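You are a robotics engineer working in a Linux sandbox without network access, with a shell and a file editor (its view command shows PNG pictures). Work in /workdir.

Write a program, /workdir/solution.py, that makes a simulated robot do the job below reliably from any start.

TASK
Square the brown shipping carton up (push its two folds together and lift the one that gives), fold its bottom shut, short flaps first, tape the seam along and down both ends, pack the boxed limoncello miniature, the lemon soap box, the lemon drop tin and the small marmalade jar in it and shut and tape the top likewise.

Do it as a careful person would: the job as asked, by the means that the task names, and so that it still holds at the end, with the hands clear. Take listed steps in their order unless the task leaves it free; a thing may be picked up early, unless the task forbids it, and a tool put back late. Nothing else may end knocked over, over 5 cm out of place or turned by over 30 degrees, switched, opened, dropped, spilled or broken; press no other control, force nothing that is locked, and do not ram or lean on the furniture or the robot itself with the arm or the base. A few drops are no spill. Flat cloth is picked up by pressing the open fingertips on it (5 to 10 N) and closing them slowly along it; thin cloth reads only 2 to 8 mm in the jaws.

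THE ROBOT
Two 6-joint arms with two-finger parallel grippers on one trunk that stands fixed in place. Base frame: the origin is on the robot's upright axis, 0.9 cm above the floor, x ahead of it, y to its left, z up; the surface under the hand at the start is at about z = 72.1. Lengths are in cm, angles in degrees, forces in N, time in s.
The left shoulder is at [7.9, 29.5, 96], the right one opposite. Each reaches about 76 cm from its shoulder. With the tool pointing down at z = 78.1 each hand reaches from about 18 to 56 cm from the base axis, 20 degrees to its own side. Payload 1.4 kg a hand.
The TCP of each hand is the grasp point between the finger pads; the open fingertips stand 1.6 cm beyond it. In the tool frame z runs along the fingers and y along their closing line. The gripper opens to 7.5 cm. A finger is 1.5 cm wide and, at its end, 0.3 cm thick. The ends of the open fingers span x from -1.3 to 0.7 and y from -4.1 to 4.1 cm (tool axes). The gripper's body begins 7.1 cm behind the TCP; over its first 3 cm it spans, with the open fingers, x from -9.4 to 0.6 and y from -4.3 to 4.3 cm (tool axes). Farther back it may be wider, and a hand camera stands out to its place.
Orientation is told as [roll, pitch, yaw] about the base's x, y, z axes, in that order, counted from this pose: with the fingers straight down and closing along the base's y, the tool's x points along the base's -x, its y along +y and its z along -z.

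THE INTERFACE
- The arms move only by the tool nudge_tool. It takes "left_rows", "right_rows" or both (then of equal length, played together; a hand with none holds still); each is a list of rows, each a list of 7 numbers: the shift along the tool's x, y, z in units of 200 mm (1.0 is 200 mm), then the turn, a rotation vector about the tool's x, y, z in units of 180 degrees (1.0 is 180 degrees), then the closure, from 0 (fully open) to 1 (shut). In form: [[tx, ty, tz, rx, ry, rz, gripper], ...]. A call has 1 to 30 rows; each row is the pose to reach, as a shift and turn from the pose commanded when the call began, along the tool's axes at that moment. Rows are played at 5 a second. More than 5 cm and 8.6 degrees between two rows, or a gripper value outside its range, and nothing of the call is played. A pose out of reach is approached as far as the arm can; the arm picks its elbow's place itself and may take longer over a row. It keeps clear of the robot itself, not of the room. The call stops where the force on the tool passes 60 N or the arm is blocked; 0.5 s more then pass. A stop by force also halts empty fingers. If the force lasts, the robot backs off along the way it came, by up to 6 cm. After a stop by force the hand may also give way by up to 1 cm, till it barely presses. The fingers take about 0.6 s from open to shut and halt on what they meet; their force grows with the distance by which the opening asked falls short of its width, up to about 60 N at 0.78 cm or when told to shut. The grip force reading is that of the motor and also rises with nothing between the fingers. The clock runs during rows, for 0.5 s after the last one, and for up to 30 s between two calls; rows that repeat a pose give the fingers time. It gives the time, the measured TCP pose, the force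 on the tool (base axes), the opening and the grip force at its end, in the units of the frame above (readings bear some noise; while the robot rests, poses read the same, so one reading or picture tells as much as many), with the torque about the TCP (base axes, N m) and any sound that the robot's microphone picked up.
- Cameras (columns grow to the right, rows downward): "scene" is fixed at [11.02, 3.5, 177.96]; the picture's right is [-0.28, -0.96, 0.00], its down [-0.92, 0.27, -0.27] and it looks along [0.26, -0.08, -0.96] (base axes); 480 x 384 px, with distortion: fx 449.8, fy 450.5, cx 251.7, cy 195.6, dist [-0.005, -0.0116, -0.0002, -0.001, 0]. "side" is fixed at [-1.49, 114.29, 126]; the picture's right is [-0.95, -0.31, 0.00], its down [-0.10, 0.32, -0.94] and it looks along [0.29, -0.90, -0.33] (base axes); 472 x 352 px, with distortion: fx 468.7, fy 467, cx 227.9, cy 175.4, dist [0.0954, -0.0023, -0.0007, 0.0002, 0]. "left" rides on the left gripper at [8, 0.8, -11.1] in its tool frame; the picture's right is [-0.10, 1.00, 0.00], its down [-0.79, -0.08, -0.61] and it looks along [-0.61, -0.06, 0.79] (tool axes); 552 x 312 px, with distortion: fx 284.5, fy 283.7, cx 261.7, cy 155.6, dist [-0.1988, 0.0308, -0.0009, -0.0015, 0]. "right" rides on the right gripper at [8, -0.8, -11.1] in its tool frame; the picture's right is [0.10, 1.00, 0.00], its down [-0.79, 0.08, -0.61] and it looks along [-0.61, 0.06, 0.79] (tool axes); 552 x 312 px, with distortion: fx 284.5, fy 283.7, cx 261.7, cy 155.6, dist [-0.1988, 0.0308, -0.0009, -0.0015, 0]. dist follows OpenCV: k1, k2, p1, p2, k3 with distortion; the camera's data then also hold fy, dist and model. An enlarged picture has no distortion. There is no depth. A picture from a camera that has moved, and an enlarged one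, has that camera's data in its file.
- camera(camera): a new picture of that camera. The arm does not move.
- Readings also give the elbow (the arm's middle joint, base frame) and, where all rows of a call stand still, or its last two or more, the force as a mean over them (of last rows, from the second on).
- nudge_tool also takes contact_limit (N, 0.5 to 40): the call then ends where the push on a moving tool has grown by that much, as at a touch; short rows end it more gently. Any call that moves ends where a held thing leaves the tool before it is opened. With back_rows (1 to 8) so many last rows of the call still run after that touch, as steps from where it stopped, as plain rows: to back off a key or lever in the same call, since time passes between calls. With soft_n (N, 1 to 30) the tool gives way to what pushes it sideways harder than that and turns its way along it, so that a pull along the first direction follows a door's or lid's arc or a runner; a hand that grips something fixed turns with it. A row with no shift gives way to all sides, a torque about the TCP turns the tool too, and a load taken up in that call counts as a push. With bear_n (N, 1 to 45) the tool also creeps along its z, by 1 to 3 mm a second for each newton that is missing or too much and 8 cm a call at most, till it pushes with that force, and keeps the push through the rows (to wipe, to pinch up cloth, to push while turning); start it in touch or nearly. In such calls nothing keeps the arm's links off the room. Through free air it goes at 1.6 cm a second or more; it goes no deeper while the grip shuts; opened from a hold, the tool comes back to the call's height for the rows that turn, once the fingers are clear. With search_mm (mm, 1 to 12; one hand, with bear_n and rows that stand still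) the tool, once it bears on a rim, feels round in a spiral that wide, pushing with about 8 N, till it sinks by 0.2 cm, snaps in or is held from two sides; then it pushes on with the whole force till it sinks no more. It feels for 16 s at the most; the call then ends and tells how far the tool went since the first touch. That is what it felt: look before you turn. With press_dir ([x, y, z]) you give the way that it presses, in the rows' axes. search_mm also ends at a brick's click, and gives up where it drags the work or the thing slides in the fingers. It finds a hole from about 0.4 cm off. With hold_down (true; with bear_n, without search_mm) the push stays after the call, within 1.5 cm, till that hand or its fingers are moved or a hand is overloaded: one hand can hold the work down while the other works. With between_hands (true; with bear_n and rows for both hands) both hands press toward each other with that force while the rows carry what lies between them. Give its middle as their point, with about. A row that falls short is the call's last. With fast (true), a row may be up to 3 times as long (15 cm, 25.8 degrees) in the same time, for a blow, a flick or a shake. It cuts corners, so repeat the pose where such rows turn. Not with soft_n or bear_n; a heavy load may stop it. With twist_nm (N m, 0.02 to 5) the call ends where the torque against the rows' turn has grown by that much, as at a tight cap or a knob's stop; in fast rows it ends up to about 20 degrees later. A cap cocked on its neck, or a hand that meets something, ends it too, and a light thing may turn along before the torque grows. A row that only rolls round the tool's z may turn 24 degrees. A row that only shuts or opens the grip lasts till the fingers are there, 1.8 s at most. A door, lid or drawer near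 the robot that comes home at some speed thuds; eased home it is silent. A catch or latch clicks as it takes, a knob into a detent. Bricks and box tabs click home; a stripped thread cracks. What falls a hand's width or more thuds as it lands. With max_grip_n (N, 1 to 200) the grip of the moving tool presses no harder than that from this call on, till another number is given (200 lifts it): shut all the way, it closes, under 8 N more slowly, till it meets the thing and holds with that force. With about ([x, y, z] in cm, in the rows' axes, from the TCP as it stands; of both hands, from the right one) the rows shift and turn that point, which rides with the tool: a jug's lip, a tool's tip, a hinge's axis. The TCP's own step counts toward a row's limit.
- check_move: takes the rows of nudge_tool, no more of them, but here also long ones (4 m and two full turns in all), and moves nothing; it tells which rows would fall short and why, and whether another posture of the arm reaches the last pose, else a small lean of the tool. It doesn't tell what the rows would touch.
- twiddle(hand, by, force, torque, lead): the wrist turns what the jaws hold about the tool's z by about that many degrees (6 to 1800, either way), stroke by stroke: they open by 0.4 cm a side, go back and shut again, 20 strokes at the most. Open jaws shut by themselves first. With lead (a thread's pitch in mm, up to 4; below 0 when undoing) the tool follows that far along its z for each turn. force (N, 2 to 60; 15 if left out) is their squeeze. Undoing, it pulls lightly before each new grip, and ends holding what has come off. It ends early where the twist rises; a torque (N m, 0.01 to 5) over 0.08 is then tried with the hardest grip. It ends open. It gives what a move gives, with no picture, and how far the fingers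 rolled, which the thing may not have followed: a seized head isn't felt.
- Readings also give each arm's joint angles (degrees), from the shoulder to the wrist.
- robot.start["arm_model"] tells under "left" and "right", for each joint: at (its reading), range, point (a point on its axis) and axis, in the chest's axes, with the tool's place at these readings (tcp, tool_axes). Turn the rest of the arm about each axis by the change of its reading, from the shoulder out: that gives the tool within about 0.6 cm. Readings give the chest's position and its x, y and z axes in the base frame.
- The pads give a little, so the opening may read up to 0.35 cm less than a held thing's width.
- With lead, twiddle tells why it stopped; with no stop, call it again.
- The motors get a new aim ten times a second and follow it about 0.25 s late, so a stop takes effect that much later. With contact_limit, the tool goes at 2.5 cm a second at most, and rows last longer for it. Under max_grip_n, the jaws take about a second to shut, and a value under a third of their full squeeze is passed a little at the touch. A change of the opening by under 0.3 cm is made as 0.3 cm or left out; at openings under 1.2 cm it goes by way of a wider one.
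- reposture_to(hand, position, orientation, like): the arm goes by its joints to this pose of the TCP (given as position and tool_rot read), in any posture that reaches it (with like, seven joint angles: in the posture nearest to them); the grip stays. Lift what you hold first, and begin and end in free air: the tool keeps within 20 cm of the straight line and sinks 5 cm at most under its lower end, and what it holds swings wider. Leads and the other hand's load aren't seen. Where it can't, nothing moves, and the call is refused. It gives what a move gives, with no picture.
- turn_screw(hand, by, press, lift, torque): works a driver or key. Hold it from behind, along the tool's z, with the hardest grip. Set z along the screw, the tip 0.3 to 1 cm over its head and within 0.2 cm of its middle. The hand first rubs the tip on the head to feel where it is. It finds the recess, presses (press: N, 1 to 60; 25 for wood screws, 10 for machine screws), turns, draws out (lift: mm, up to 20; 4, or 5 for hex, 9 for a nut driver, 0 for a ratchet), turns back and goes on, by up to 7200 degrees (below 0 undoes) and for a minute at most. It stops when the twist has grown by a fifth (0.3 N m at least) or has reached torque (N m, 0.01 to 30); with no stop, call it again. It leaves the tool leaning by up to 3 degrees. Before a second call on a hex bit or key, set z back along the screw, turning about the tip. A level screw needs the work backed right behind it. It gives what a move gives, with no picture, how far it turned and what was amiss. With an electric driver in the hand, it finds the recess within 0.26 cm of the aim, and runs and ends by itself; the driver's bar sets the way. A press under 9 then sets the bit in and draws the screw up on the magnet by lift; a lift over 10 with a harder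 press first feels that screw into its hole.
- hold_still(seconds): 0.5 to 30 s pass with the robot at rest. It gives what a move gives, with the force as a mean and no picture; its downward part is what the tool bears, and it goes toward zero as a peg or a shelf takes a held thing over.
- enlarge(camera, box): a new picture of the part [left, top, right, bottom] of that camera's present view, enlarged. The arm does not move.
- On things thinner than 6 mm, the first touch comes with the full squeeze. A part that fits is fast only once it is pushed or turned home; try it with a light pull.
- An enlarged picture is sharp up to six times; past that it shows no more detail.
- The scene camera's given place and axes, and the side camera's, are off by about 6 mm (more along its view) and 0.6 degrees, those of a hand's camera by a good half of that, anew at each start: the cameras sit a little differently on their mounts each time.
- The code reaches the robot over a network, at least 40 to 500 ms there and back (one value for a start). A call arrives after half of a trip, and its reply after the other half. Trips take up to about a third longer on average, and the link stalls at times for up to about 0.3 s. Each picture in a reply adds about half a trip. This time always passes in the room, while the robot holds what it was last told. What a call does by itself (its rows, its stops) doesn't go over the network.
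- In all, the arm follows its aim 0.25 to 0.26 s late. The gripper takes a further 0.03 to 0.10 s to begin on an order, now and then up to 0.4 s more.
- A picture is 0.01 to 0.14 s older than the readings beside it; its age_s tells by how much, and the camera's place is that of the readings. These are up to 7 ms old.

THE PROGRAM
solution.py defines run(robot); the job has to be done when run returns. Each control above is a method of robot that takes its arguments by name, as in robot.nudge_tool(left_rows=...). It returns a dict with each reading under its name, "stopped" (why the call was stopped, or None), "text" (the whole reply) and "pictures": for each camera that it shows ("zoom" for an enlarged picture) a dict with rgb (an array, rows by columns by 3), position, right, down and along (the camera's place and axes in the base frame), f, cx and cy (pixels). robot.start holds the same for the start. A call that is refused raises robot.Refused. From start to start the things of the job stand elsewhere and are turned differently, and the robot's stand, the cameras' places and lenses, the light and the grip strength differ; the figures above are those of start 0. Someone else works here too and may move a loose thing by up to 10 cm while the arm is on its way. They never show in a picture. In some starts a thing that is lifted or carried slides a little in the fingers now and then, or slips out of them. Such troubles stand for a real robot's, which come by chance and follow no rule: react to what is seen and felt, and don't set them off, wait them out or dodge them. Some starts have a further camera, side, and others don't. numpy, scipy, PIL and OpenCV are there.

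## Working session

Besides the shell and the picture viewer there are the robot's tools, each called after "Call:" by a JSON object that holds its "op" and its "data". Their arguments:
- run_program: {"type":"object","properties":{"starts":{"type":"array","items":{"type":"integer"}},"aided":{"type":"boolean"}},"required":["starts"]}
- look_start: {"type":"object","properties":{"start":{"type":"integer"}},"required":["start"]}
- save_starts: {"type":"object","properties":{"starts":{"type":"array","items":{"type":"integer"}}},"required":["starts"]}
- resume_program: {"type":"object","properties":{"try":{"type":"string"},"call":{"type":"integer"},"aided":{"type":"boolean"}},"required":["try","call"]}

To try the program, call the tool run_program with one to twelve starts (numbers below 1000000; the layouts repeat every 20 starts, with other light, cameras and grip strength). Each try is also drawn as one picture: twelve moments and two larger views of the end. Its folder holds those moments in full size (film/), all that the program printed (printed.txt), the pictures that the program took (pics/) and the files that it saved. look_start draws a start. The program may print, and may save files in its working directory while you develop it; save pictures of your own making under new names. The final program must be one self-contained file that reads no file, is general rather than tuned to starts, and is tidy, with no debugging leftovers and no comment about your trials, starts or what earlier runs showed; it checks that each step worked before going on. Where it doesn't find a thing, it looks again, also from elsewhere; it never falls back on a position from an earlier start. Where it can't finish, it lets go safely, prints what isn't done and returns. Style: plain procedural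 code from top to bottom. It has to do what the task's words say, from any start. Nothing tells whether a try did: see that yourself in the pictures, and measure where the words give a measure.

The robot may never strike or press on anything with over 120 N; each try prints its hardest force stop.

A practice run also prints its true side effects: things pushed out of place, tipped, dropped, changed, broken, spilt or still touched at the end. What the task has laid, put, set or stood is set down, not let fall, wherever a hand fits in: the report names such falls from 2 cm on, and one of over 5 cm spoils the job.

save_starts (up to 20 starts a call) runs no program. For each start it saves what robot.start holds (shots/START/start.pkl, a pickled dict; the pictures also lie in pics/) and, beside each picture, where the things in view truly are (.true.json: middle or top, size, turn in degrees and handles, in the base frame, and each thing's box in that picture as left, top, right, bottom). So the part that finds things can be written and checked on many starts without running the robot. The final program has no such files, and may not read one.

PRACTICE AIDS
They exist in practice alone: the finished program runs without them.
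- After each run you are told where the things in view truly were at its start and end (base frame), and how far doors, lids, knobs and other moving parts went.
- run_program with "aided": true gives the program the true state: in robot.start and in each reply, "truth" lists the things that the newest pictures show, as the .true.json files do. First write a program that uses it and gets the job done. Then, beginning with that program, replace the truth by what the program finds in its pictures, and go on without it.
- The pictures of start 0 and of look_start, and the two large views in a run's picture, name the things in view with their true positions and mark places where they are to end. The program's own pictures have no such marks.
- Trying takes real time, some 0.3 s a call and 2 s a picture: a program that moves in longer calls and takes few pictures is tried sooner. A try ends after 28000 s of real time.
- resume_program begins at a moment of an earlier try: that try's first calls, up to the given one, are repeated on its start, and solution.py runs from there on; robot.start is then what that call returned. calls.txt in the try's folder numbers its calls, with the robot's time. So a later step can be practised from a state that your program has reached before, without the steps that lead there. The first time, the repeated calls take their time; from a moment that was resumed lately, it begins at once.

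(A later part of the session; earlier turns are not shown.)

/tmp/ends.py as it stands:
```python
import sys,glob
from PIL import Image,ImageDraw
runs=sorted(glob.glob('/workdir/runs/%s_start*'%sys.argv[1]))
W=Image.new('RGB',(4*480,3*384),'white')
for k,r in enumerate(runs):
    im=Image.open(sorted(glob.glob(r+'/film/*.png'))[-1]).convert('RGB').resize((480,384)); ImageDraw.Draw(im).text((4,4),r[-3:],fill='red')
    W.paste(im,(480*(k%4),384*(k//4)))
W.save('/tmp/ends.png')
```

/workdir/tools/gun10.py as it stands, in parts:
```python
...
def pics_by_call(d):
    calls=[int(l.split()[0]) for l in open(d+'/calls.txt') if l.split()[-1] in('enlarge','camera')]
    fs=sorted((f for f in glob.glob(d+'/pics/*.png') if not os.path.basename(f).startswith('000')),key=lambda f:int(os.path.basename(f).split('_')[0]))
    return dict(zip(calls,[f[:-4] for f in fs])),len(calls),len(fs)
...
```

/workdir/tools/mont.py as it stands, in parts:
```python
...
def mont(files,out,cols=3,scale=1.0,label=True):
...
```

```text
truly, parts that move: brown shipping carton left bottom flap turns from 90 (shut) to 0 (open) degrees: 0 at the start, 0 to 155.7 on the way, 89.7 at the end; brown shipping carton front bottom flap turns from 90 (shut) to 0 (open) degrees: 0 at the start, -4 to 90.3 on the way, 90 at the end; brown shipping carton left wall turns from 90 (shut) to 0 (open) degrees: 2 at the start, 2 to 135 on the way, 88.7 at the end; brown shipping carton back bottom flap turns from 90 (shut) to 0 (open) degrees: 0 at the start, -4.2 to 90.3 on the way, 90 at the end; brown shipping carton back wall turns from 90 (shut) to 0 (open) degrees: 178 at the start, 45 to 178 on the way, 91.3 at the end; brown shipping carton left top flap turns from 90 (shut) to 0 (open) degrees: 0 at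 the start, -51.2 to 109.9 on the way, 90 at the end; brown shipping carton front top flap turns from 90 (shut) to 0 (open) degrees: 0 at the start, -3.3 to 90.3 on the way, 90.3 at the end; brown shipping carton back top flap turns from 90 (shut) to 0 (open) degrees: 0 at the start, -6.2 to 90.3 on the way, 90.3 at the end
The carton is packed, and taped at both ends.

start 269: the program ran to its end; ended at 2447 s after 1101 calls; force stops 0; side effects: none; picture: runs/131_start269/film.png
truly, at the start (base frame, cm): brown shipping carton middle [28.3, -11.6, 72.2], turned -11.0 degrees; boxed limoncello miniature middle [40.3, 16.9, 74.7], turned -107.0 degrees; brown shipping carton inside top [27.4, -15.9, 79.9], turned -11.0 degrees; lemon soap box middle [31.9, 20.0, 74.3], turned -107.0 degrees; lemon drop tin middle [52.3, 17.7, 74.4], turned -110.0 degrees; small marmalade jar middle [48.9, 8.5, 75.0], turned -110.0 degrees; brown shipping carton left wall middle [24.9, -10.9, 72.9], turned to 2.0 degrees (shut 90.0, open 0.0); brown shipping carton left bottom flap middle [23.2, -19.2, 72.9], turned to 0.0 degrees (shut 90.0, open 0.0); brown shipping carton front bottom flap middle [26.6, -20.3, 72.2], turned to 0.0 degrees (shut 90.0, open 0.0); brown shipping carton left top flap middle [26.5, -2.6, 72.9], turned to 0.0 degrees (shut 90.0, open 0.0); order board middle [42.2, 16.2, 72.4], turned -110.0 degrees; brown shipping carton front top flap middle [30.0, -2.9, 72.2], turned to 0.0 degrees (shut 90.0, open 0.0); brown shipping carton back wall middle [43.0, -14.5, 73.1], turned to 178.0 degrees (shut 90.0, open 0.0); brown shipping carton back bottom flap middle [41.3, -23.2, 73.1], turned to 0.0 degrees (shut 90.0, open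 0.0); brown shipping carton back top flap middle [44.7, -5.8, 73.1], turned to 0.0 degrees (shut 90.0, open 0.0); brown shipping carton right top flap middle [48.1, -6.8, 72.5], turned to -0.0 degrees (shut 90.0, open 0.0)
truly, at the end (base frame, cm): brown shipping carton middle [50.3, -8.1, 77.3], turned -45.0 degrees; boxed limoncello miniature middle [47.3, -8.4, 74.5], turned 136.0 degrees; brown shipping carton inside top [44.8, -13.4, 72.8], turned -45.0 degrees; lemon soap box middle [40.0, -10.3, 74.2], turned 134.0 degrees; lemon drop tin middle [40.6, -10.8, 77.2], turned 31.0 degrees; small marmalade jar middle [45.1, -15.8, 74.8], turned -136.0 degrees
truly, parts that move: brown shipping carton left wall turns from 90 (shut) to 0 (open) degrees: 2 at the start, 2 to 135 on the way, 88 at the end; brown shipping carton left bottom flap turns from 90 (shut) to 0 (open) degrees: 0 at the start, -0.8 to 155 on the way, 89.7 at the end; brown shipping carton front bottom flap turns from 90 (shut) to 0 (open) degrees: 0 at the start, -2.3 to 90.3 on the way, 90 at the end; brown shipping carton left top flap turns from 90 (shut) to 0 (open) degrees: 0 at the start, -59.4 to 113.3 on the way, 90 at the end; brown shipping carton front top flap turns from 90 (shut) to 0 (open) degrees: 0 at the start, -2.4 to 90.3 on the way, 90.3 at the end; brown shipping carton back wall turns from 90 (shut) to 0 (open) degrees: 178 at the start, 45 to 178 on the way, 92 at the end; brown shipping carton back bottom flap turns from 90 (shut) to 0 (open) degrees: 0 at the start, -2.3 to 90.3 on the way, 90 at the end; brown shipping carton back top flap turns from 90 (shut) to 0 (open) degrees: 0 at the start, -2.3 to 90.3 on the way, 90.3 at the end
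The carton is packed, and taped at both ends.

start 270: the program ran to its end; ended at 2438 s after 1187 calls; force stops 0; side effects: none; picture: runs/131_start270/film.png
truly, at the start (base frame, cm): brown shipping carton middle [49.3, -6.8, 72.6], turned -31.0 degrees; boxed limoncello miniature middle [35.6, 30.7, 75.1], turned -175.0 degrees; brown shipping carton inside top [47.0, -10.6, 80.3], turned -31.0 degrees; lemon soap box middle [35.2, 39.7, 74.7], turned -175.0 degrees; lemon drop tin middle [40.8, 19.7, 74.7], turned -178.0 degrees; small marmalade jar middle [31.2, 19.3, 75.4], turned -178.0 degrees; order board middle [35.6, 28.6, 72.8], turned -178.0 degrees; brown shipping carton left bottom flap middle [41.9, -12.2, 73.2], turned to 0.0 degrees (shut 90.0, open 0.0); brown shipping carton front bottom flap middle [44.7, -14.3, 72.6], turned to 0.0 degrees (shut 90.0, open 0.0); brown shipping carton left wall middle [46.3, -4.9, 73.2], turned to 2.0 degrees (shut 90.0, open 0.0); brown shipping carton left top flap middle [50.8, 2.3, 73.2], turned to 0.0 degrees (shut 90.0, open 0.0); brown shipping carton front top flap middle [54.0, 0.8, 72.6], turned to 0.0 degrees (shut 90.0, open 0.0); brown shipping carton back bottom flap middle [57.5, -22.2, 73.5], turned to 0.0 degrees (shut 90.0, open 0.0); brown shipping carton back wall middle [62.1, -14.6, 73.5], turned to 178.0 degrees (shut 90.0, open 0.0); brown shipping carton back top flap middle [66.8, -7.0, 73.5], turned to 0.0 degrees (shut 90.0, open 0.0); brown shipping carton right top flap middle [69.5, -9.2, 72.8], turned to -0.0 degrees (shut 90.0, open 0.0)
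truly, at the end (base frame, cm): brown shipping carton middle [55.8, -4.5, 77.6], turned -39.0 degrees; boxed limoncello miniature middle [51.7, -5.1, 74.9], turned 144.0 degrees; brown shipping carton inside top [51.0, -10.5, 73.2], turned -39.0 degrees; lemon soap box middle [45.8, -7.8, 74.6], turned 142.0 degrees; lemon drop tin middle [46.3, -8.1, 77.5], turned -29.0 degrees; small marmalade jar middle [51.4, -12.5, 75.1], turned 6.0 degrees
truly, parts that move: brown shipping carton left bottom flap turns from 90 (shut) to 0 (open) degrees: 0 at the start, -0.7 to 155.1 on the way, 89.7 at the end; brown shipping carton front bottom flap turns from 90 (shut) to 0 (open) degrees: 0 at the start, -3.5 to 90.3 on the way, 90 at the end; brown shipping carton left wall turns from 90 (shut) to 0 (open) degrees: 2 at the start, 2 to 135 on the way, 90.7 at the end; brown shipping carton left top flap turns from 90 (shut) to 0 (open) degrees: 0 at the start, -53.6 to 110.9 on the way, 90 at the end; brown shipping carton front top flap turns from 90 (shut) to 0 (open) degrees: 0 at the start, -2.6 to 90.3 on the way, 90.3 at the end; brown shipping carton back bottom flap turns from 90 (shut) to 0 (open) degrees: 0 at the start, -3.7 to 90.3 on the way, 90 at the end; brown shipping carton back wall turns from 90 (shut) to 0 (open) degrees: 178 at the start, 45 to 178 on the way, 89.3 at the end; brown shipping carton back top flap turns from 90 (shut) to 0 (open) degrees: 0 at the start, -5 to 90.3 on the way, 90.2 at the end
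The carton is packed, and taped at both ends.

start 271: the program ran to its end; ended at 2424 s after 1125 calls; force stops 0; side effects: none; picture: runs/131_start271/film.png
truly, at the start (base frame, cm): brown shipping carton middle [42.8, -16.1, 72.9], turned -102.0 degrees; boxed limoncello miniature middle [59.7, 12.3, 75.3], turned 71.0 degrees; brown shipping carton inside top [38.4, -15.2, 80.5], turned -102.0 degrees; lemon soap box middle [68.0, 9.0, 74.9], turned 71.0 degrees; lemon drop tin middle [47.7, 12.3, 75.0], turned 68.0 degrees; small marmalade jar middle [51.2, 20.7, 75.5], turned 68.0 degrees; brown shipping carton left bottom flap middle [35.2, -10.9, 73.5], turned to 0.0 degrees (shut 90.0, open 0.0); brown shipping carton front bottom flap middle [34.1, -14.3, 72.9], turned to 0.0 degrees (shut 90.0, open 0.0); brown shipping carton back bottom flap middle [31.0, -29.0, 73.8], turned to 0.0 degrees (shut 90.0, open 0.0); brown shipping carton left wall middle [43.5, -12.7, 73.5], turned to 2.0 degrees (shut 90.0, open 0.0); brown shipping carton back wall middle [39.7, -30.8, 73.8], turned to 178.0 degrees (shut 90.0, open 0.0); brown shipping carton left top flap middle [51.8, -14.4, 73.5], turned to 0.0 degrees (shut 90.0, open 0.0); brown shipping carton front top flap middle [51.5, -18.0, 72.9], turned to 0.0 degrees (shut 90.0, open 0.0); terracotta tile middle [45.1, 60.3, 73.1], turned -89.0 degrees; brown shipping carton back top flap middle [48.4, -32.6, 73.8], turned to 0.0 degrees (shut 90.0, open 0.0); folded blue t-shirt middle [64.6, 59.7, 77.8], turned -89.0 degrees
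truly, at the end (base frame, cm): brown shipping carton middle [53.4, -6.1, 77.9], turned -42.0 degrees; boxed limoncello miniature middle [50.0, -7.1, 75.1], turned 141.0 degrees; brown shipping carton inside top [48.4, -11.9, 73.5], turned -42.0 degrees; lemon soap box middle [43.6, -9.5, 74.8], turned -41.0 degrees; lemon drop tin middle [43.0, -8.8, 77.7], turned 140.0 degrees; small marmalade jar middle [48.8, -14.0, 75.2], turned 153.0 degrees
truly, parts that move: brown shipping carton left bottom flap turns from 90 (shut) to 0 (open) degrees: 0 at the start, -0.7 to 157.5 on the way, 89.7 at the end; brown shipping carton front bottom flap turns from 90 (shut) to 0 (open) degrees: 0 at the start, -4.1 to 90.3 on the way, 90 at the end; brown shipping carton back bottom flap turns from 90 (shut) to 0 (open) degrees: 0 at the start, -3.6 to 90.3 on the way, 90 at the end; brown shipping carton left wall turns from 90 (shut) to 0 (open) degrees: 2 at the start, 2 to 135 on the way, 87.5 at the end; brown shipping carton back wall turns from 90 (shut) to 0 (open) degrees: 178 at the start, 45 to 178 on the way, 92.5 at the end; brown shipping carton left top flap turns from 90 (shut) to 0 (open) degrees: 0 at the start, -54.5 to 113.1 on the way, 90 at the end; brown shipping carton front top flap turns from 90 (shut) to 0 (open) degrees: 0 at the start, -4.2 to 90.3 on the way, 90.3 at the end; brown shipping carton back top flap turns from 90 (shut) to 0 (open) degrees: 0 at the start, -7.8 to 90.3 on the way, 90.3 at the end
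The carton is packed, and taped at both ends.

start 275: the program ran to its end; ended at 1942 s after 1085 calls; force stops 0; side effects: none; picture: runs/131_start275/film.png
truly, at the start (base frame, cm): brown shipping carton middle [49.6, -11.7, 72.2], turned -96.0 degrees; boxed limoncello miniature middle [62.2, 21.3, 74.7], turned 172.0 degrees; brown shipping carton inside top [45.1, -11.2, 79.9], turned -96.0 degrees; lemon soap box middle [63.9, 29.9, 74.3], turned 172.0 degrees; lemon drop tin middle [64.5, 9.8, 74.2], turned 169.0 degrees; small marmalade jar middle [55.7, 11.5, 74.8], turned 169.0 degrees; brown shipping carton front bottom flap middle [40.7, -10.8, 72.2], turned to 0.0 degrees (shut 90.0, open 0.0); brown shipping carton left bottom flap middle [41.5, -7.3, 72.8], turned to 0.0 degrees (shut 90.0, open 0.0); brown shipping carton back bottom flap middle [39.2, -25.7, 73.1], turned to 0.0 degrees (shut 90.0, open 0.0); brown shipping carton right bottom flap middle [39.2, -29.2, 72.4], turned to -0.0 degrees (shut 90.0, open 0.0); brown shipping carton left wall middle [49.9, -8.2, 72.8], turned to 2.0 degrees (shut 90.0, open 0.0); brown shipping carton back wall middle [48.0, -26.6, 73.1], turned to 178.0 degrees (shut 90.0, open 0.0); brown shipping carton front top flap middle [58.4, -12.6, 72.2], turned to 0.0 degrees (shut 90.0, open 0.0); brown shipping carton left top flap middle [58.4, -9.1, 72.8], turned to 0.0 degrees (shut 90.0, open 0.0); brown shipping carton back top flap middle [56.9, -27.5, 73.1], turned to 0.0 degrees (shut 90.0, open 0.0); terracotta tile middle [45.8, 64.3, 72.5], turned -88.0 degrees
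truly, at the end (base frame, cm): brown shipping carton middle [54.5, -5.7, 77.2], turned -41.0 degrees; boxed limoncello miniature middle [51.1, -6.3, 74.7], turned -36.0 degrees; brown shipping carton inside top [49.5, -11.5, 72.8], turned -41.0 degrees; lemon soap box middle [44.4, -9.1, 74.3], turned -42.0 degrees; lemon drop tin middle [45.3, -9.5, 77.3], turned -147.0 degrees; small marmalade jar middle [50.3, -13.7, 74.6], turned 83.0 degrees
truly, parts that move: brown shipping carton front bottom flap turns from 90 (shut) to 0 (open) degrees: 0 at the start, -4.7 to 90.3 on the way, 90 at the end; brown shipping carton left bottom flap turns from 90 (shut) to 0 (open) degrees: 0 at the start, -0.6 to 160.7 on the way, 89.7 at the end; brown shipping carton back bottom flap turns from 90 (shut) to 0 (open) degrees: 0 at the start, -5.7 to 90.3 on the way, 90 at the end; brown shipping carton right bottom flap turns from 90 (shut) to 0 (open) degrees: -0 at the start, -6.3 to 158 on the way, 89.7 at the end; brown shipping carton left wall turns from 90 (shut) to 0 (open) degrees: 2 at the start, 2 to 135 on the way, 89.3 at the end; brown shipping carton back wall turns from 90 (shut) to 0 (open) degrees: 178 at the start, 45 to 178 on the way, 90.7 at the end; brown shipping carton front top flap turns from 90 (shut) to 0 (open) degrees: 0 at the start, -2.6 to 90.3 on the way, 90.3 at the end; brown shipping carton left top flap turns from 90 (shut) to 0 (open) degrees: 0 at the start, -31.5 to 113.9 on the way, 90 at the end
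Trouble: a thing slipped out of the right hand
The carton is packed, and taped at both ends.

start 278: the program ran to its end; ended at 2039 s after 987 calls; force stops 0; side effects: none; picture: runs/131_start278/film.png
truly, at the start (base frame, cm): brown shipping carton middle [29.6, -19.8, 72.7], turned -86.0 degrees; boxed limoncello miniature middle [35.6, 14.2, 75.1], turned -130.0 degrees; brown shipping carton inside top [25.1, -20.2, 80.3], turned -86.0 degrees; lemon soap box middle [29.4, 20.0, 74.7], turned -130.0 degrees; lemon drop tin middle [46.3, 10.1, 74.8], turned -133.0 degrees; small marmalade jar middle [40.4, 3.8, 75.4], turned -133.0 degrees; brown shipping carton back wall middle [30.6, -34.8, 73.6], turned to 178.0 degrees (shut 90.0, open 0.0); brown shipping carton back top flap middle [39.5, -34.2, 73.6], turned to 0.0 degrees (shut 90.0, open 0.0); folded blue t-shirt middle [50.2, 54.5, 77.6], turned -91.0 degrees; brown shipping carton front top flap middle [38.4, -19.2, 72.7], turned to 0.0 degrees (shut 90.0, open 0.0); terracotta tile middle [30.8, 56.0, 72.9], turned 89.0 degrees; folded blue t-shirt middle [50.2, 54.0, 75.6], turned -90.0 degrees; brown shipping carton left wall middle [29.3, -16.3, 73.3], turned to 2.0 degrees (shut 90.0, open 0.0); brown shipping carton left top flap middle [37.8, -15.7, 73.3], turned to 0.0 degrees (shut 90.0, open 0.0); brown shipping carton back bottom flap middle [21.8, -35.4, 73.6], turned to 0.0 degrees (shut 90.0, open 0.0); folded blue t-shirt middle [50.1, 54.6, 73.5], turned -93.0 degrees
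truly, at the end (base frame, cm): brown shipping carton middle [47.0, -13.6, 77.7], turned -45.0 degrees; boxed limoncello miniature middle [43.4, -14.6, 74.9], turned -40.0 degrees; brown shipping carton inside top [41.5, -19.0, 73.3], turned -45.0 degrees; lemon soap box middle [36.5, -16.1, 74.6], turned 134.0 degrees; lemon drop tin middle [37.1, -16.5, 77.5], turned 18.0 degrees; small marmalade jar middle [41.0, -20.7, 74.9], turned 134.0 degrees; brown shipping carton back top flap middle [39.0, -22.0, 82.8], turned to 90.3 degrees (shut 90.0, open 0.0); brown shipping carton right top flap middle [46.8, -24.4, 82.4], turned to 90.0 degrees (shut 90.0, open 0.0); brown shipping carton back wall middle [36.3, -24.7, 77.7], turned to 91.6 degrees (shut 90.0, open 0.0)
truly, parts that move: brown shipping carton back wall turns from 90 (shut) to 0 (open) degrees: 178 at the start, 45 to 178 on the way, 91.6 at the end; brown shipping carton back top flap turns from 90 (shut) to 0 (open) degrees: 0 at the start, -2.2 to 90.3 on the way, 90.3 at the end; brown shipping carton front top flap turns from 90 (shut) to 0 (open) degrees: 0 at the start, -1.8 to 90.3 on the way, 90.3 at the end; brown shipping carton left wall turns from 90 (shut) to 0 (open) degrees: 2 at the start, 2 to 135 on the way, 88.4 at the end; brown shipping carton left top flap turns from 90 (shut) to 0 (open) degrees: 0 at the start, -60.5 to 109.8 on the way, 90 at the end; brown shipping carton back bottom flap turns from 90 (shut) to 0 (open) degrees: 0 at the start, -2.1 to 90.3 on the way, 90 at the end; brown shipping carton front bottom flap turns from 90 (shut) to 0 (open) degrees: 0 at the start, -2.5 to 90.3 on the way, 90 at the end; brown shipping carton left bottom flap turns from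 90 (shut) to 0 (open) degrees: 0 at the start, -0.3 to 158.8 on the way, 89.7 at the end
The carton is packed, and taped at both ends.
```

```bash
cd /workdir; python3 /tmp/ends.py 131; cmp solution.py runs/131_start278/solution.py && echo "file is the one that ran"; grep -n "^import\|^from" solution.py; grep -nE "open\(|pickle|truth|TRUTH|#dev|dbg|imwrite|\.save\(|sleep|start [0-9]|trial|earlier run" solution.py; grep -n "print(" solution.py; grep -n "#" solution.py | grep -v "^[0-9]*:# ----" | head; ls runs/131_start275/film; for r in runs/131_start*; do echo $r $(ls $r/pics | grep -c side.png); done; cat tools/pv.py
```

```text
file is the one that ran
1:import itertools
2:import math
4:import cv2
5:import numpy as np
6:from scipy import ndimage, optimize
7:from scipy.spatial.transform import Rotation
333:        print('The', hand, 'arm stays as it is:', refusal)
2460:        print('Trouble: one of the goods has cracked')
2520:        print('Trouble:', trouble)
2549:            print('Not done:', ', '.join(name for name, *_ in STEPS[k:]))
2552:    print('The carton is packed, and taped at both ends.')
846:LOOKS = {  # the size of a search cell, and for each look the painted parts from below up
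00_0s.png
01_73s.png
02_111s.png
03_226s.png
04_340s.png
05_528s.png
06_732s.png
07_1038s.png
08_1162s.png
09_1437s.png
10_1617s.png
11_1942s.png
runs/131_start219 1
runs/131_start242 1
runs/131_start262 1
runs/131_start263 1
runs/131_start264 1
runs/131_start265 1
runs/131_start266 1
runs/131_start269 1
runs/131_start270 1
runs/131_start271 1
runs/131_start275 1
runs/131_start278 1
import sys
_a=sys.argv
__name__='x'; exec(open('/workdir/tools/gun10.py').read())
ims=[]
d='/workdir/runs/'+_a[1]; P,a,b=pics_by_call(d); print(a,b)
ns=[n for n in P if int(_a[2])<=n<=int(_a[3])]; print(ns)
for n in ns[:int(_a[4]) if len(_a)>4 else 16]:
    im=cv2.resize(cv2.imread(P[n]+'.png'),(380,280)); cv2.putText(im,'%d'%(n),(5,20),0,0.6,(0,0,255),2); ims.append(im)
mont(ims,'/tmp/m.png',4)
```

View /tmp/ends.png

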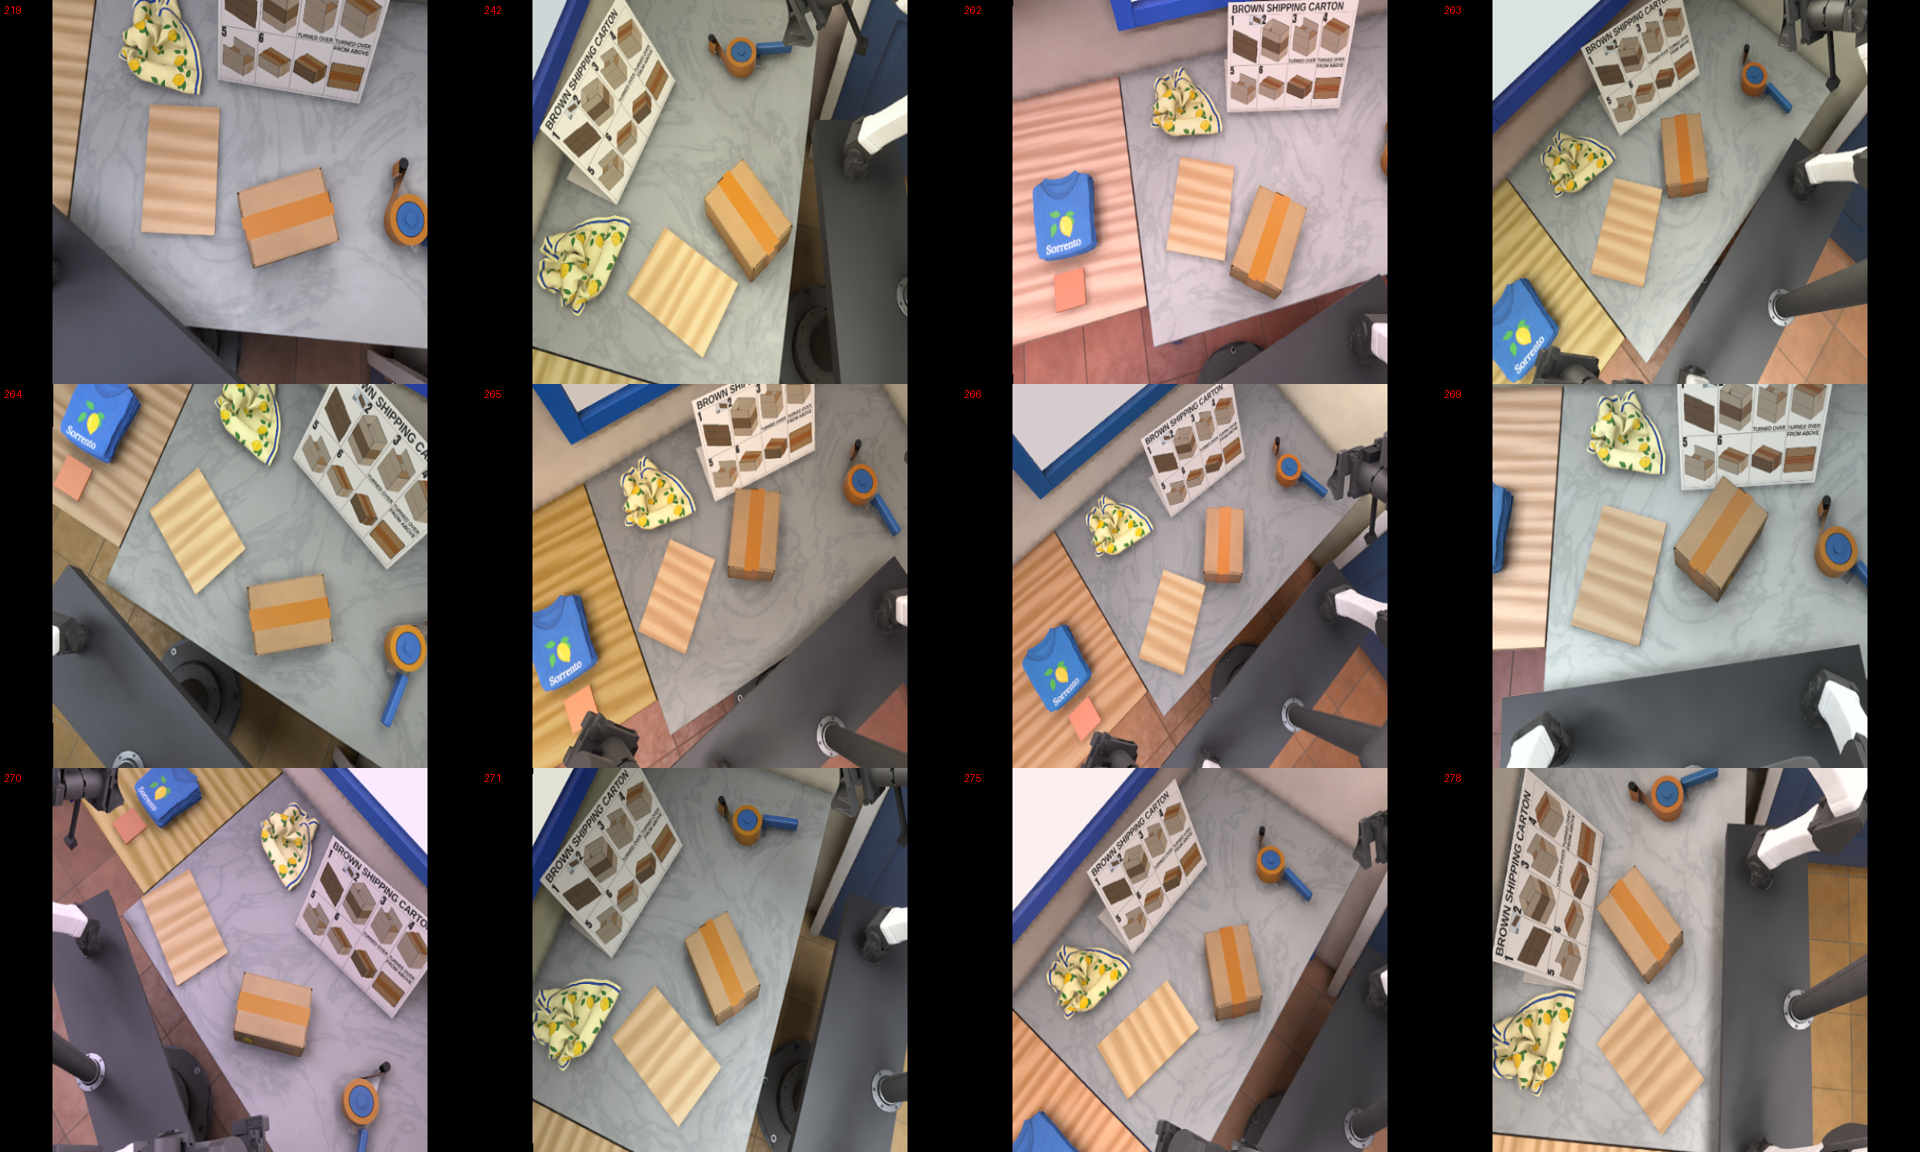

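View /workdir/runs/131_start275/film.png

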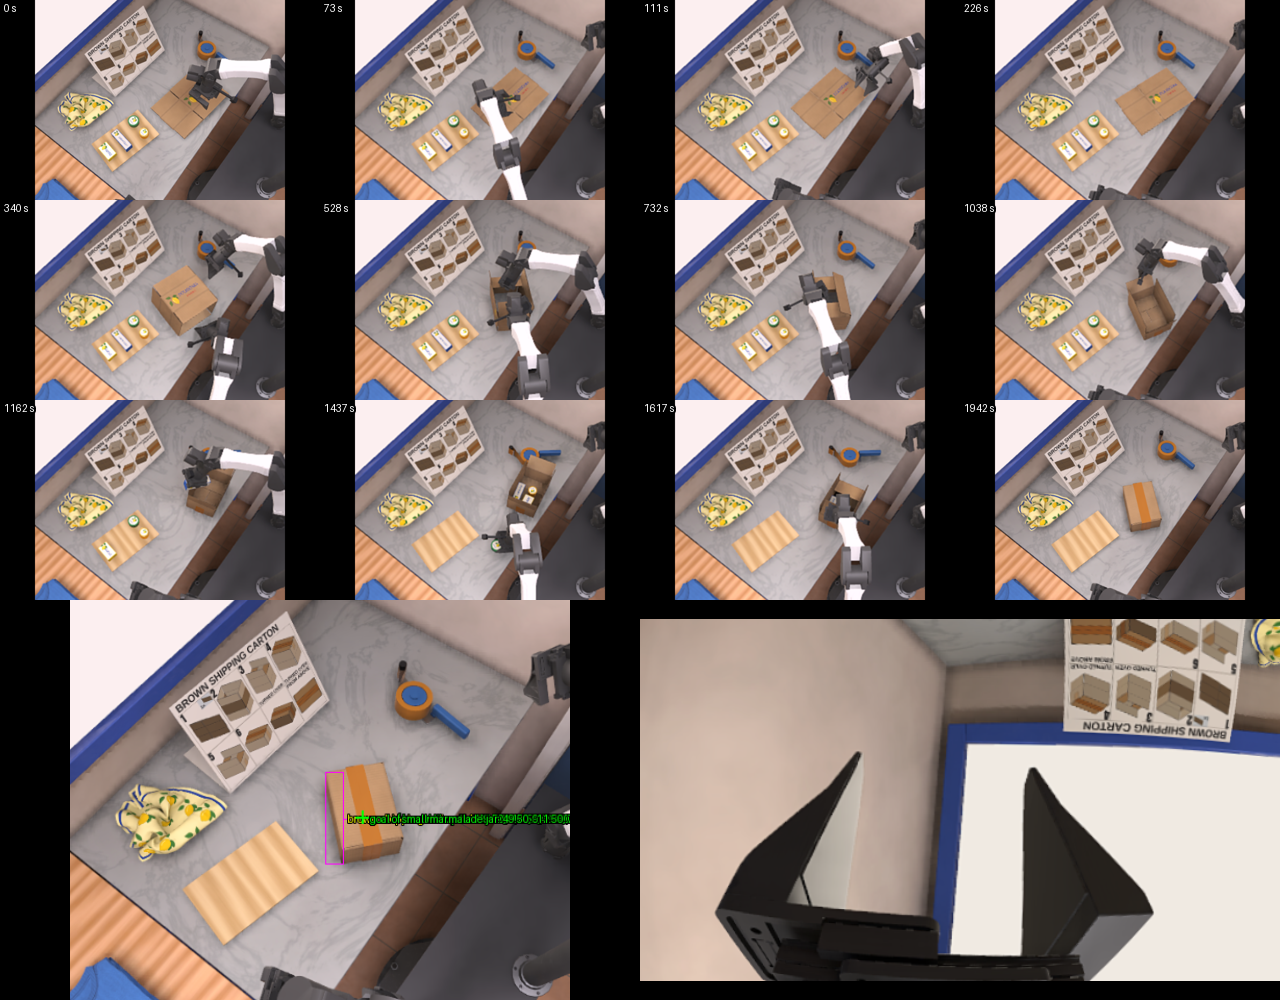

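```bash
cd /workdir && cat > /tmp/seams.py <<'E'
import sys,glob
__name__='x'; exec(open('/workdir/tools/gun10.py').read())
ims=[]
for d in sorted(glob.glob('/workdir/runs/131_start*')):
    P,a,b=pics_by_call(d)
    C=[l.split() for l in open(d+'/calls.txt') if l[0].isdigit()]
    k=[c[3][0] for c in C]; s=''.join(k)
    import re
    runs=sorted(sorted(re.finditer('n{30,}',s),key=lambda m:m.start()-m.end())[:6],key=lambda m:m.start())
    cand=[int(C[m.start()+4][0]) for m in re.finditer('(?=neceen)',s)]
    long_=[m for m in runs if m.end()-m.start()>45 and m.start()>300]
    first=next(n for n in cand if n>long_[0].end())
    print(d[-3:],cand,[(m.start(),m.end()) for m in long_])
    for n,t in ((first,'bottom'),(cand[-1],'top')):
        im=cv2.imread(P[n]+'.png'); h,w=im.shape[:2]; im=cv2.resize(im[h//8:-h//8,w//8:-w//8],(320,270)); cv2.putText(im,'%s %s'%(d[-3:],t),(5,20),0,0.6,(0,0,255),2); ims.append(im)
mont(ims,'/tmp/seams.png',6)
d='/workdir/runs/131_start275'; P,a,b=pics_by_call(d); T={int(l.split()[0]):l.split()[1] for l in open(d+'/calls.txt') if l[0].isdigit()}
ns=[n for n in P if P[n].endswith('scene') and n in T and float(T[n])>740]; ims=[]
for n in ns[:36]:
    im=cv2.resize(cv2.imread(P[n]+'.png'),(310,310)); cv2.putText(im,'%d %ss'%(n,T[n]),(5,20),0,0.6,(0,0,255),2); ims.append(im)
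print(len(ns)); mont(ims,'/tmp/m.png',6)
E
python3 /tmp/seams.py
```

```text
Traceback (most recent call last):
  File "/tmp/seams.py", line 12, in <module>
    first=next(n for n in cand if n>long_[0].end())
StopIteration
```

View /tmp/seams.png

```text
The path /tmp/seams.png does not exist. Please provide a valid path.
```

View /tmp/m.png

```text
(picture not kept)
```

```bash
cd /workdir && rm -f /tmp/m.png && python3 - <<'E'
s=open('/tmp/seams.py').read()
a=s.index("    runs=sorted(sorted"); b=s.index("        im=cv2.imread")
s=s[:a]+'''    longest=lambda lo,hi: max((m for m in re.finditer('n+',s) if lo*len(s)<m.start()<hi*len(s)),key=lambda m:m.end()-m.start())
    def after(m):
        c=next(n for n in P if n>m.end() and P[n].endswith('scene'))
        return next(n for n in P if n>=c-1 and P[n].endswith('zoom'))
    picks=(after(longest(0.3,0.6)),'bottom'),(after(longest(0.8,1)),'top')
    print(d[-3:],picks,a,b)
    for n,t in picks:
'''+s[b:]
open('/tmp/seams.py','w').write(s)
E
python3 /tmp/seams.py; ls -la /tmp/seams.png /tmp/m.png
```

```text
Traceback (most recent call last):
  File "/tmp/seams.py", line 13, in <module>
    picks=(after(longest(0.3,0.6)),'bottom'),(after(longest(0.8,1)),'top')
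                                              ~~~~~^^^^^^^^^^^^^^^^
  File "/tmp/seams.py", line 11, in after
    c=next(n for n in P if n>m.end() and P[n].endswith('scene'))
StopIteration
ls: cannot access '/tmp/seams.png': No such file or directory
ls: cannot access '/tmp/m.png': No such file or directory
```

```bash
cd /workdir && grep -n -A12 "def pics_by_call" tools/gun10.py; for r in 219 275; do ls runs/131_start$r/pics | grep png | sort -n | tail -4 | tr '\n' ' '; ls runs/131_start$r/pics | grep -c png; grep -cE "camera|enlarge" runs/131_start$r/calls.txt; grep -E "camera|enlarge" runs/131_start$r/calls.txt | tail -14 | tr '\n' ';'; echo; done
```

```text
4:def pics_by_call(d):
5-    calls=[int(l.split()[0]) for l in open(d+'/calls.txt') if l.split()[-1] in('enlarge','camera')]
6-    fs=sorted((f for f in glob.glob(d+'/pics/*.png') if not os.path.basename(f).startswith('000')),key=lambda f:int(os.path.basename(f).split('_')[0]))
7-    return dict(zip(calls,[f[:-4] for f in fs])),len(calls),len(fs)
8-def pic(f):
9-    j=json.load(open(f+'.json')); j['rgb']=cv2.imread(f+'.png')[:,:,::-1]; o=f.split('_')[-1]; return view_of(j,'scene' if o=='zoom' else o)
10-def state_at(d,n,log):
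11-    sight(min(glob.glob(d+'/sight_*'),key=lambda f:abs(int(f[-8:-4])-n))); S['reading']=[r for k,r,a in log if k<=n][-1]
12-if __name__=='__main__':
13-    d='/workdir/runs/'+sys.argv[1]; P,a,b=pics_by_call(d); log=pickle.load(open(d+'/log.pkl','rb')); print(a,b); ims=[]
14-    for n in map(int,sys.argv[2:]):
15-        state_at(d,n,log); v=apart_from(pic(P[n]),'gun'); sc,G,parts=spot(v,'gun',[on_bench(S['poses']['gun'][:3,3])],15)
16-        px=project(v,at(G,[p.mean(0) for _,p in parts]))[0]
1140_zoom.png 1143_right.png 1158_zoom.png 1161_right.png 124
120
893 1689.4 s enlarge;902 1709.8 s enlarge;928 1751.4 s enlarge;947 1778.7 s enlarge;986 1819.5 s enlarge;1021 1859.1 s enlarge;1022 1860.1 s enlarge;1024 1866.5 s camera;1084 1991.5 s enlarge;1085 1991.8 s enlarge;1086 1991.9 s enlarge;1088 1997.6 s camera;1103 2023.4 s enlarge;1106 2031.2 s camera;
1116_zoom.png 1117_zoom.png 1119_right.png 1134_zoom.png 125
121
861 1593.7 s enlarge;869 1611.5 s enlarge;895 1652.7 s enlarge;914 1679.9 s enlarge;958 1724.0 s enlarge;992 1762.8 s enlarge;993 1763.9 s enlarge;995 1770.7 s camera;1059 1895.0 s enlarge;1060 1895.2 s enlarge;1061 1897.7 s enlarge;1062 1897.8 s enlarge;1064 1904.1 s camera;1079 1934.1 s enlarge;
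```

```bash
cd /workdir && python3 - <<'E'
s=open('/tmp/seams.py').read()
s=s.replace("""        c=next(n for n in P if n>m.end() and P[n].endswith('scene'))
        return next(n for n in P if n>=c-1 and P[n].endswith('zoom'))""","""        return next(n for n in P if n>m.end() and P[n].endswith('zoom'))""")
s=s.replace("if P[n].endswith('scene') and n in T and float(T[n])>740","if P[n].endswith(('scene','zoom')) and 740<float(T[n])<1470")
open('/tmp/seams.py','w').write(s)
E
python3 /tmp/seams.py; ls -la /tmp/seams.png /tmp/m.png
```

```text
219 ((557, 'bottom'), (1084, 'top')) 120 120
242 ((566, 'bottom'), (913, 'top')) 102 102
262 ((467, 'bottom'), (972, 'top')) 107 107
263 ((637, 'bottom'), (1026, 'top')) 113 113
264 ((618, 'bottom'), (1027, 'top')) 117 117
265 ((407, 'bottom'), (959, 'top')) 108 108
266 ((367, 'bottom'), (1016, 'top')) 111 111
269 ((381, 'bottom'), (1093, 'top')) 117 117
270 ((613, 'bottom'), (985, 'top')) 130 130
271 ((647, 'bottom'), (966, 'top')) 138 138
275 ((669, 'bottom'), (1059, 'top')) 121 121
278 ((512, 'bottom'), (979, 'top')) 104 104
45
-rw-r--r-- 1 agent agent 5332246 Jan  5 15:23 /tmp/m.png
-rw-r--r-- 1 agent agent 2939145 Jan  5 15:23 /tmp/seams.png
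```

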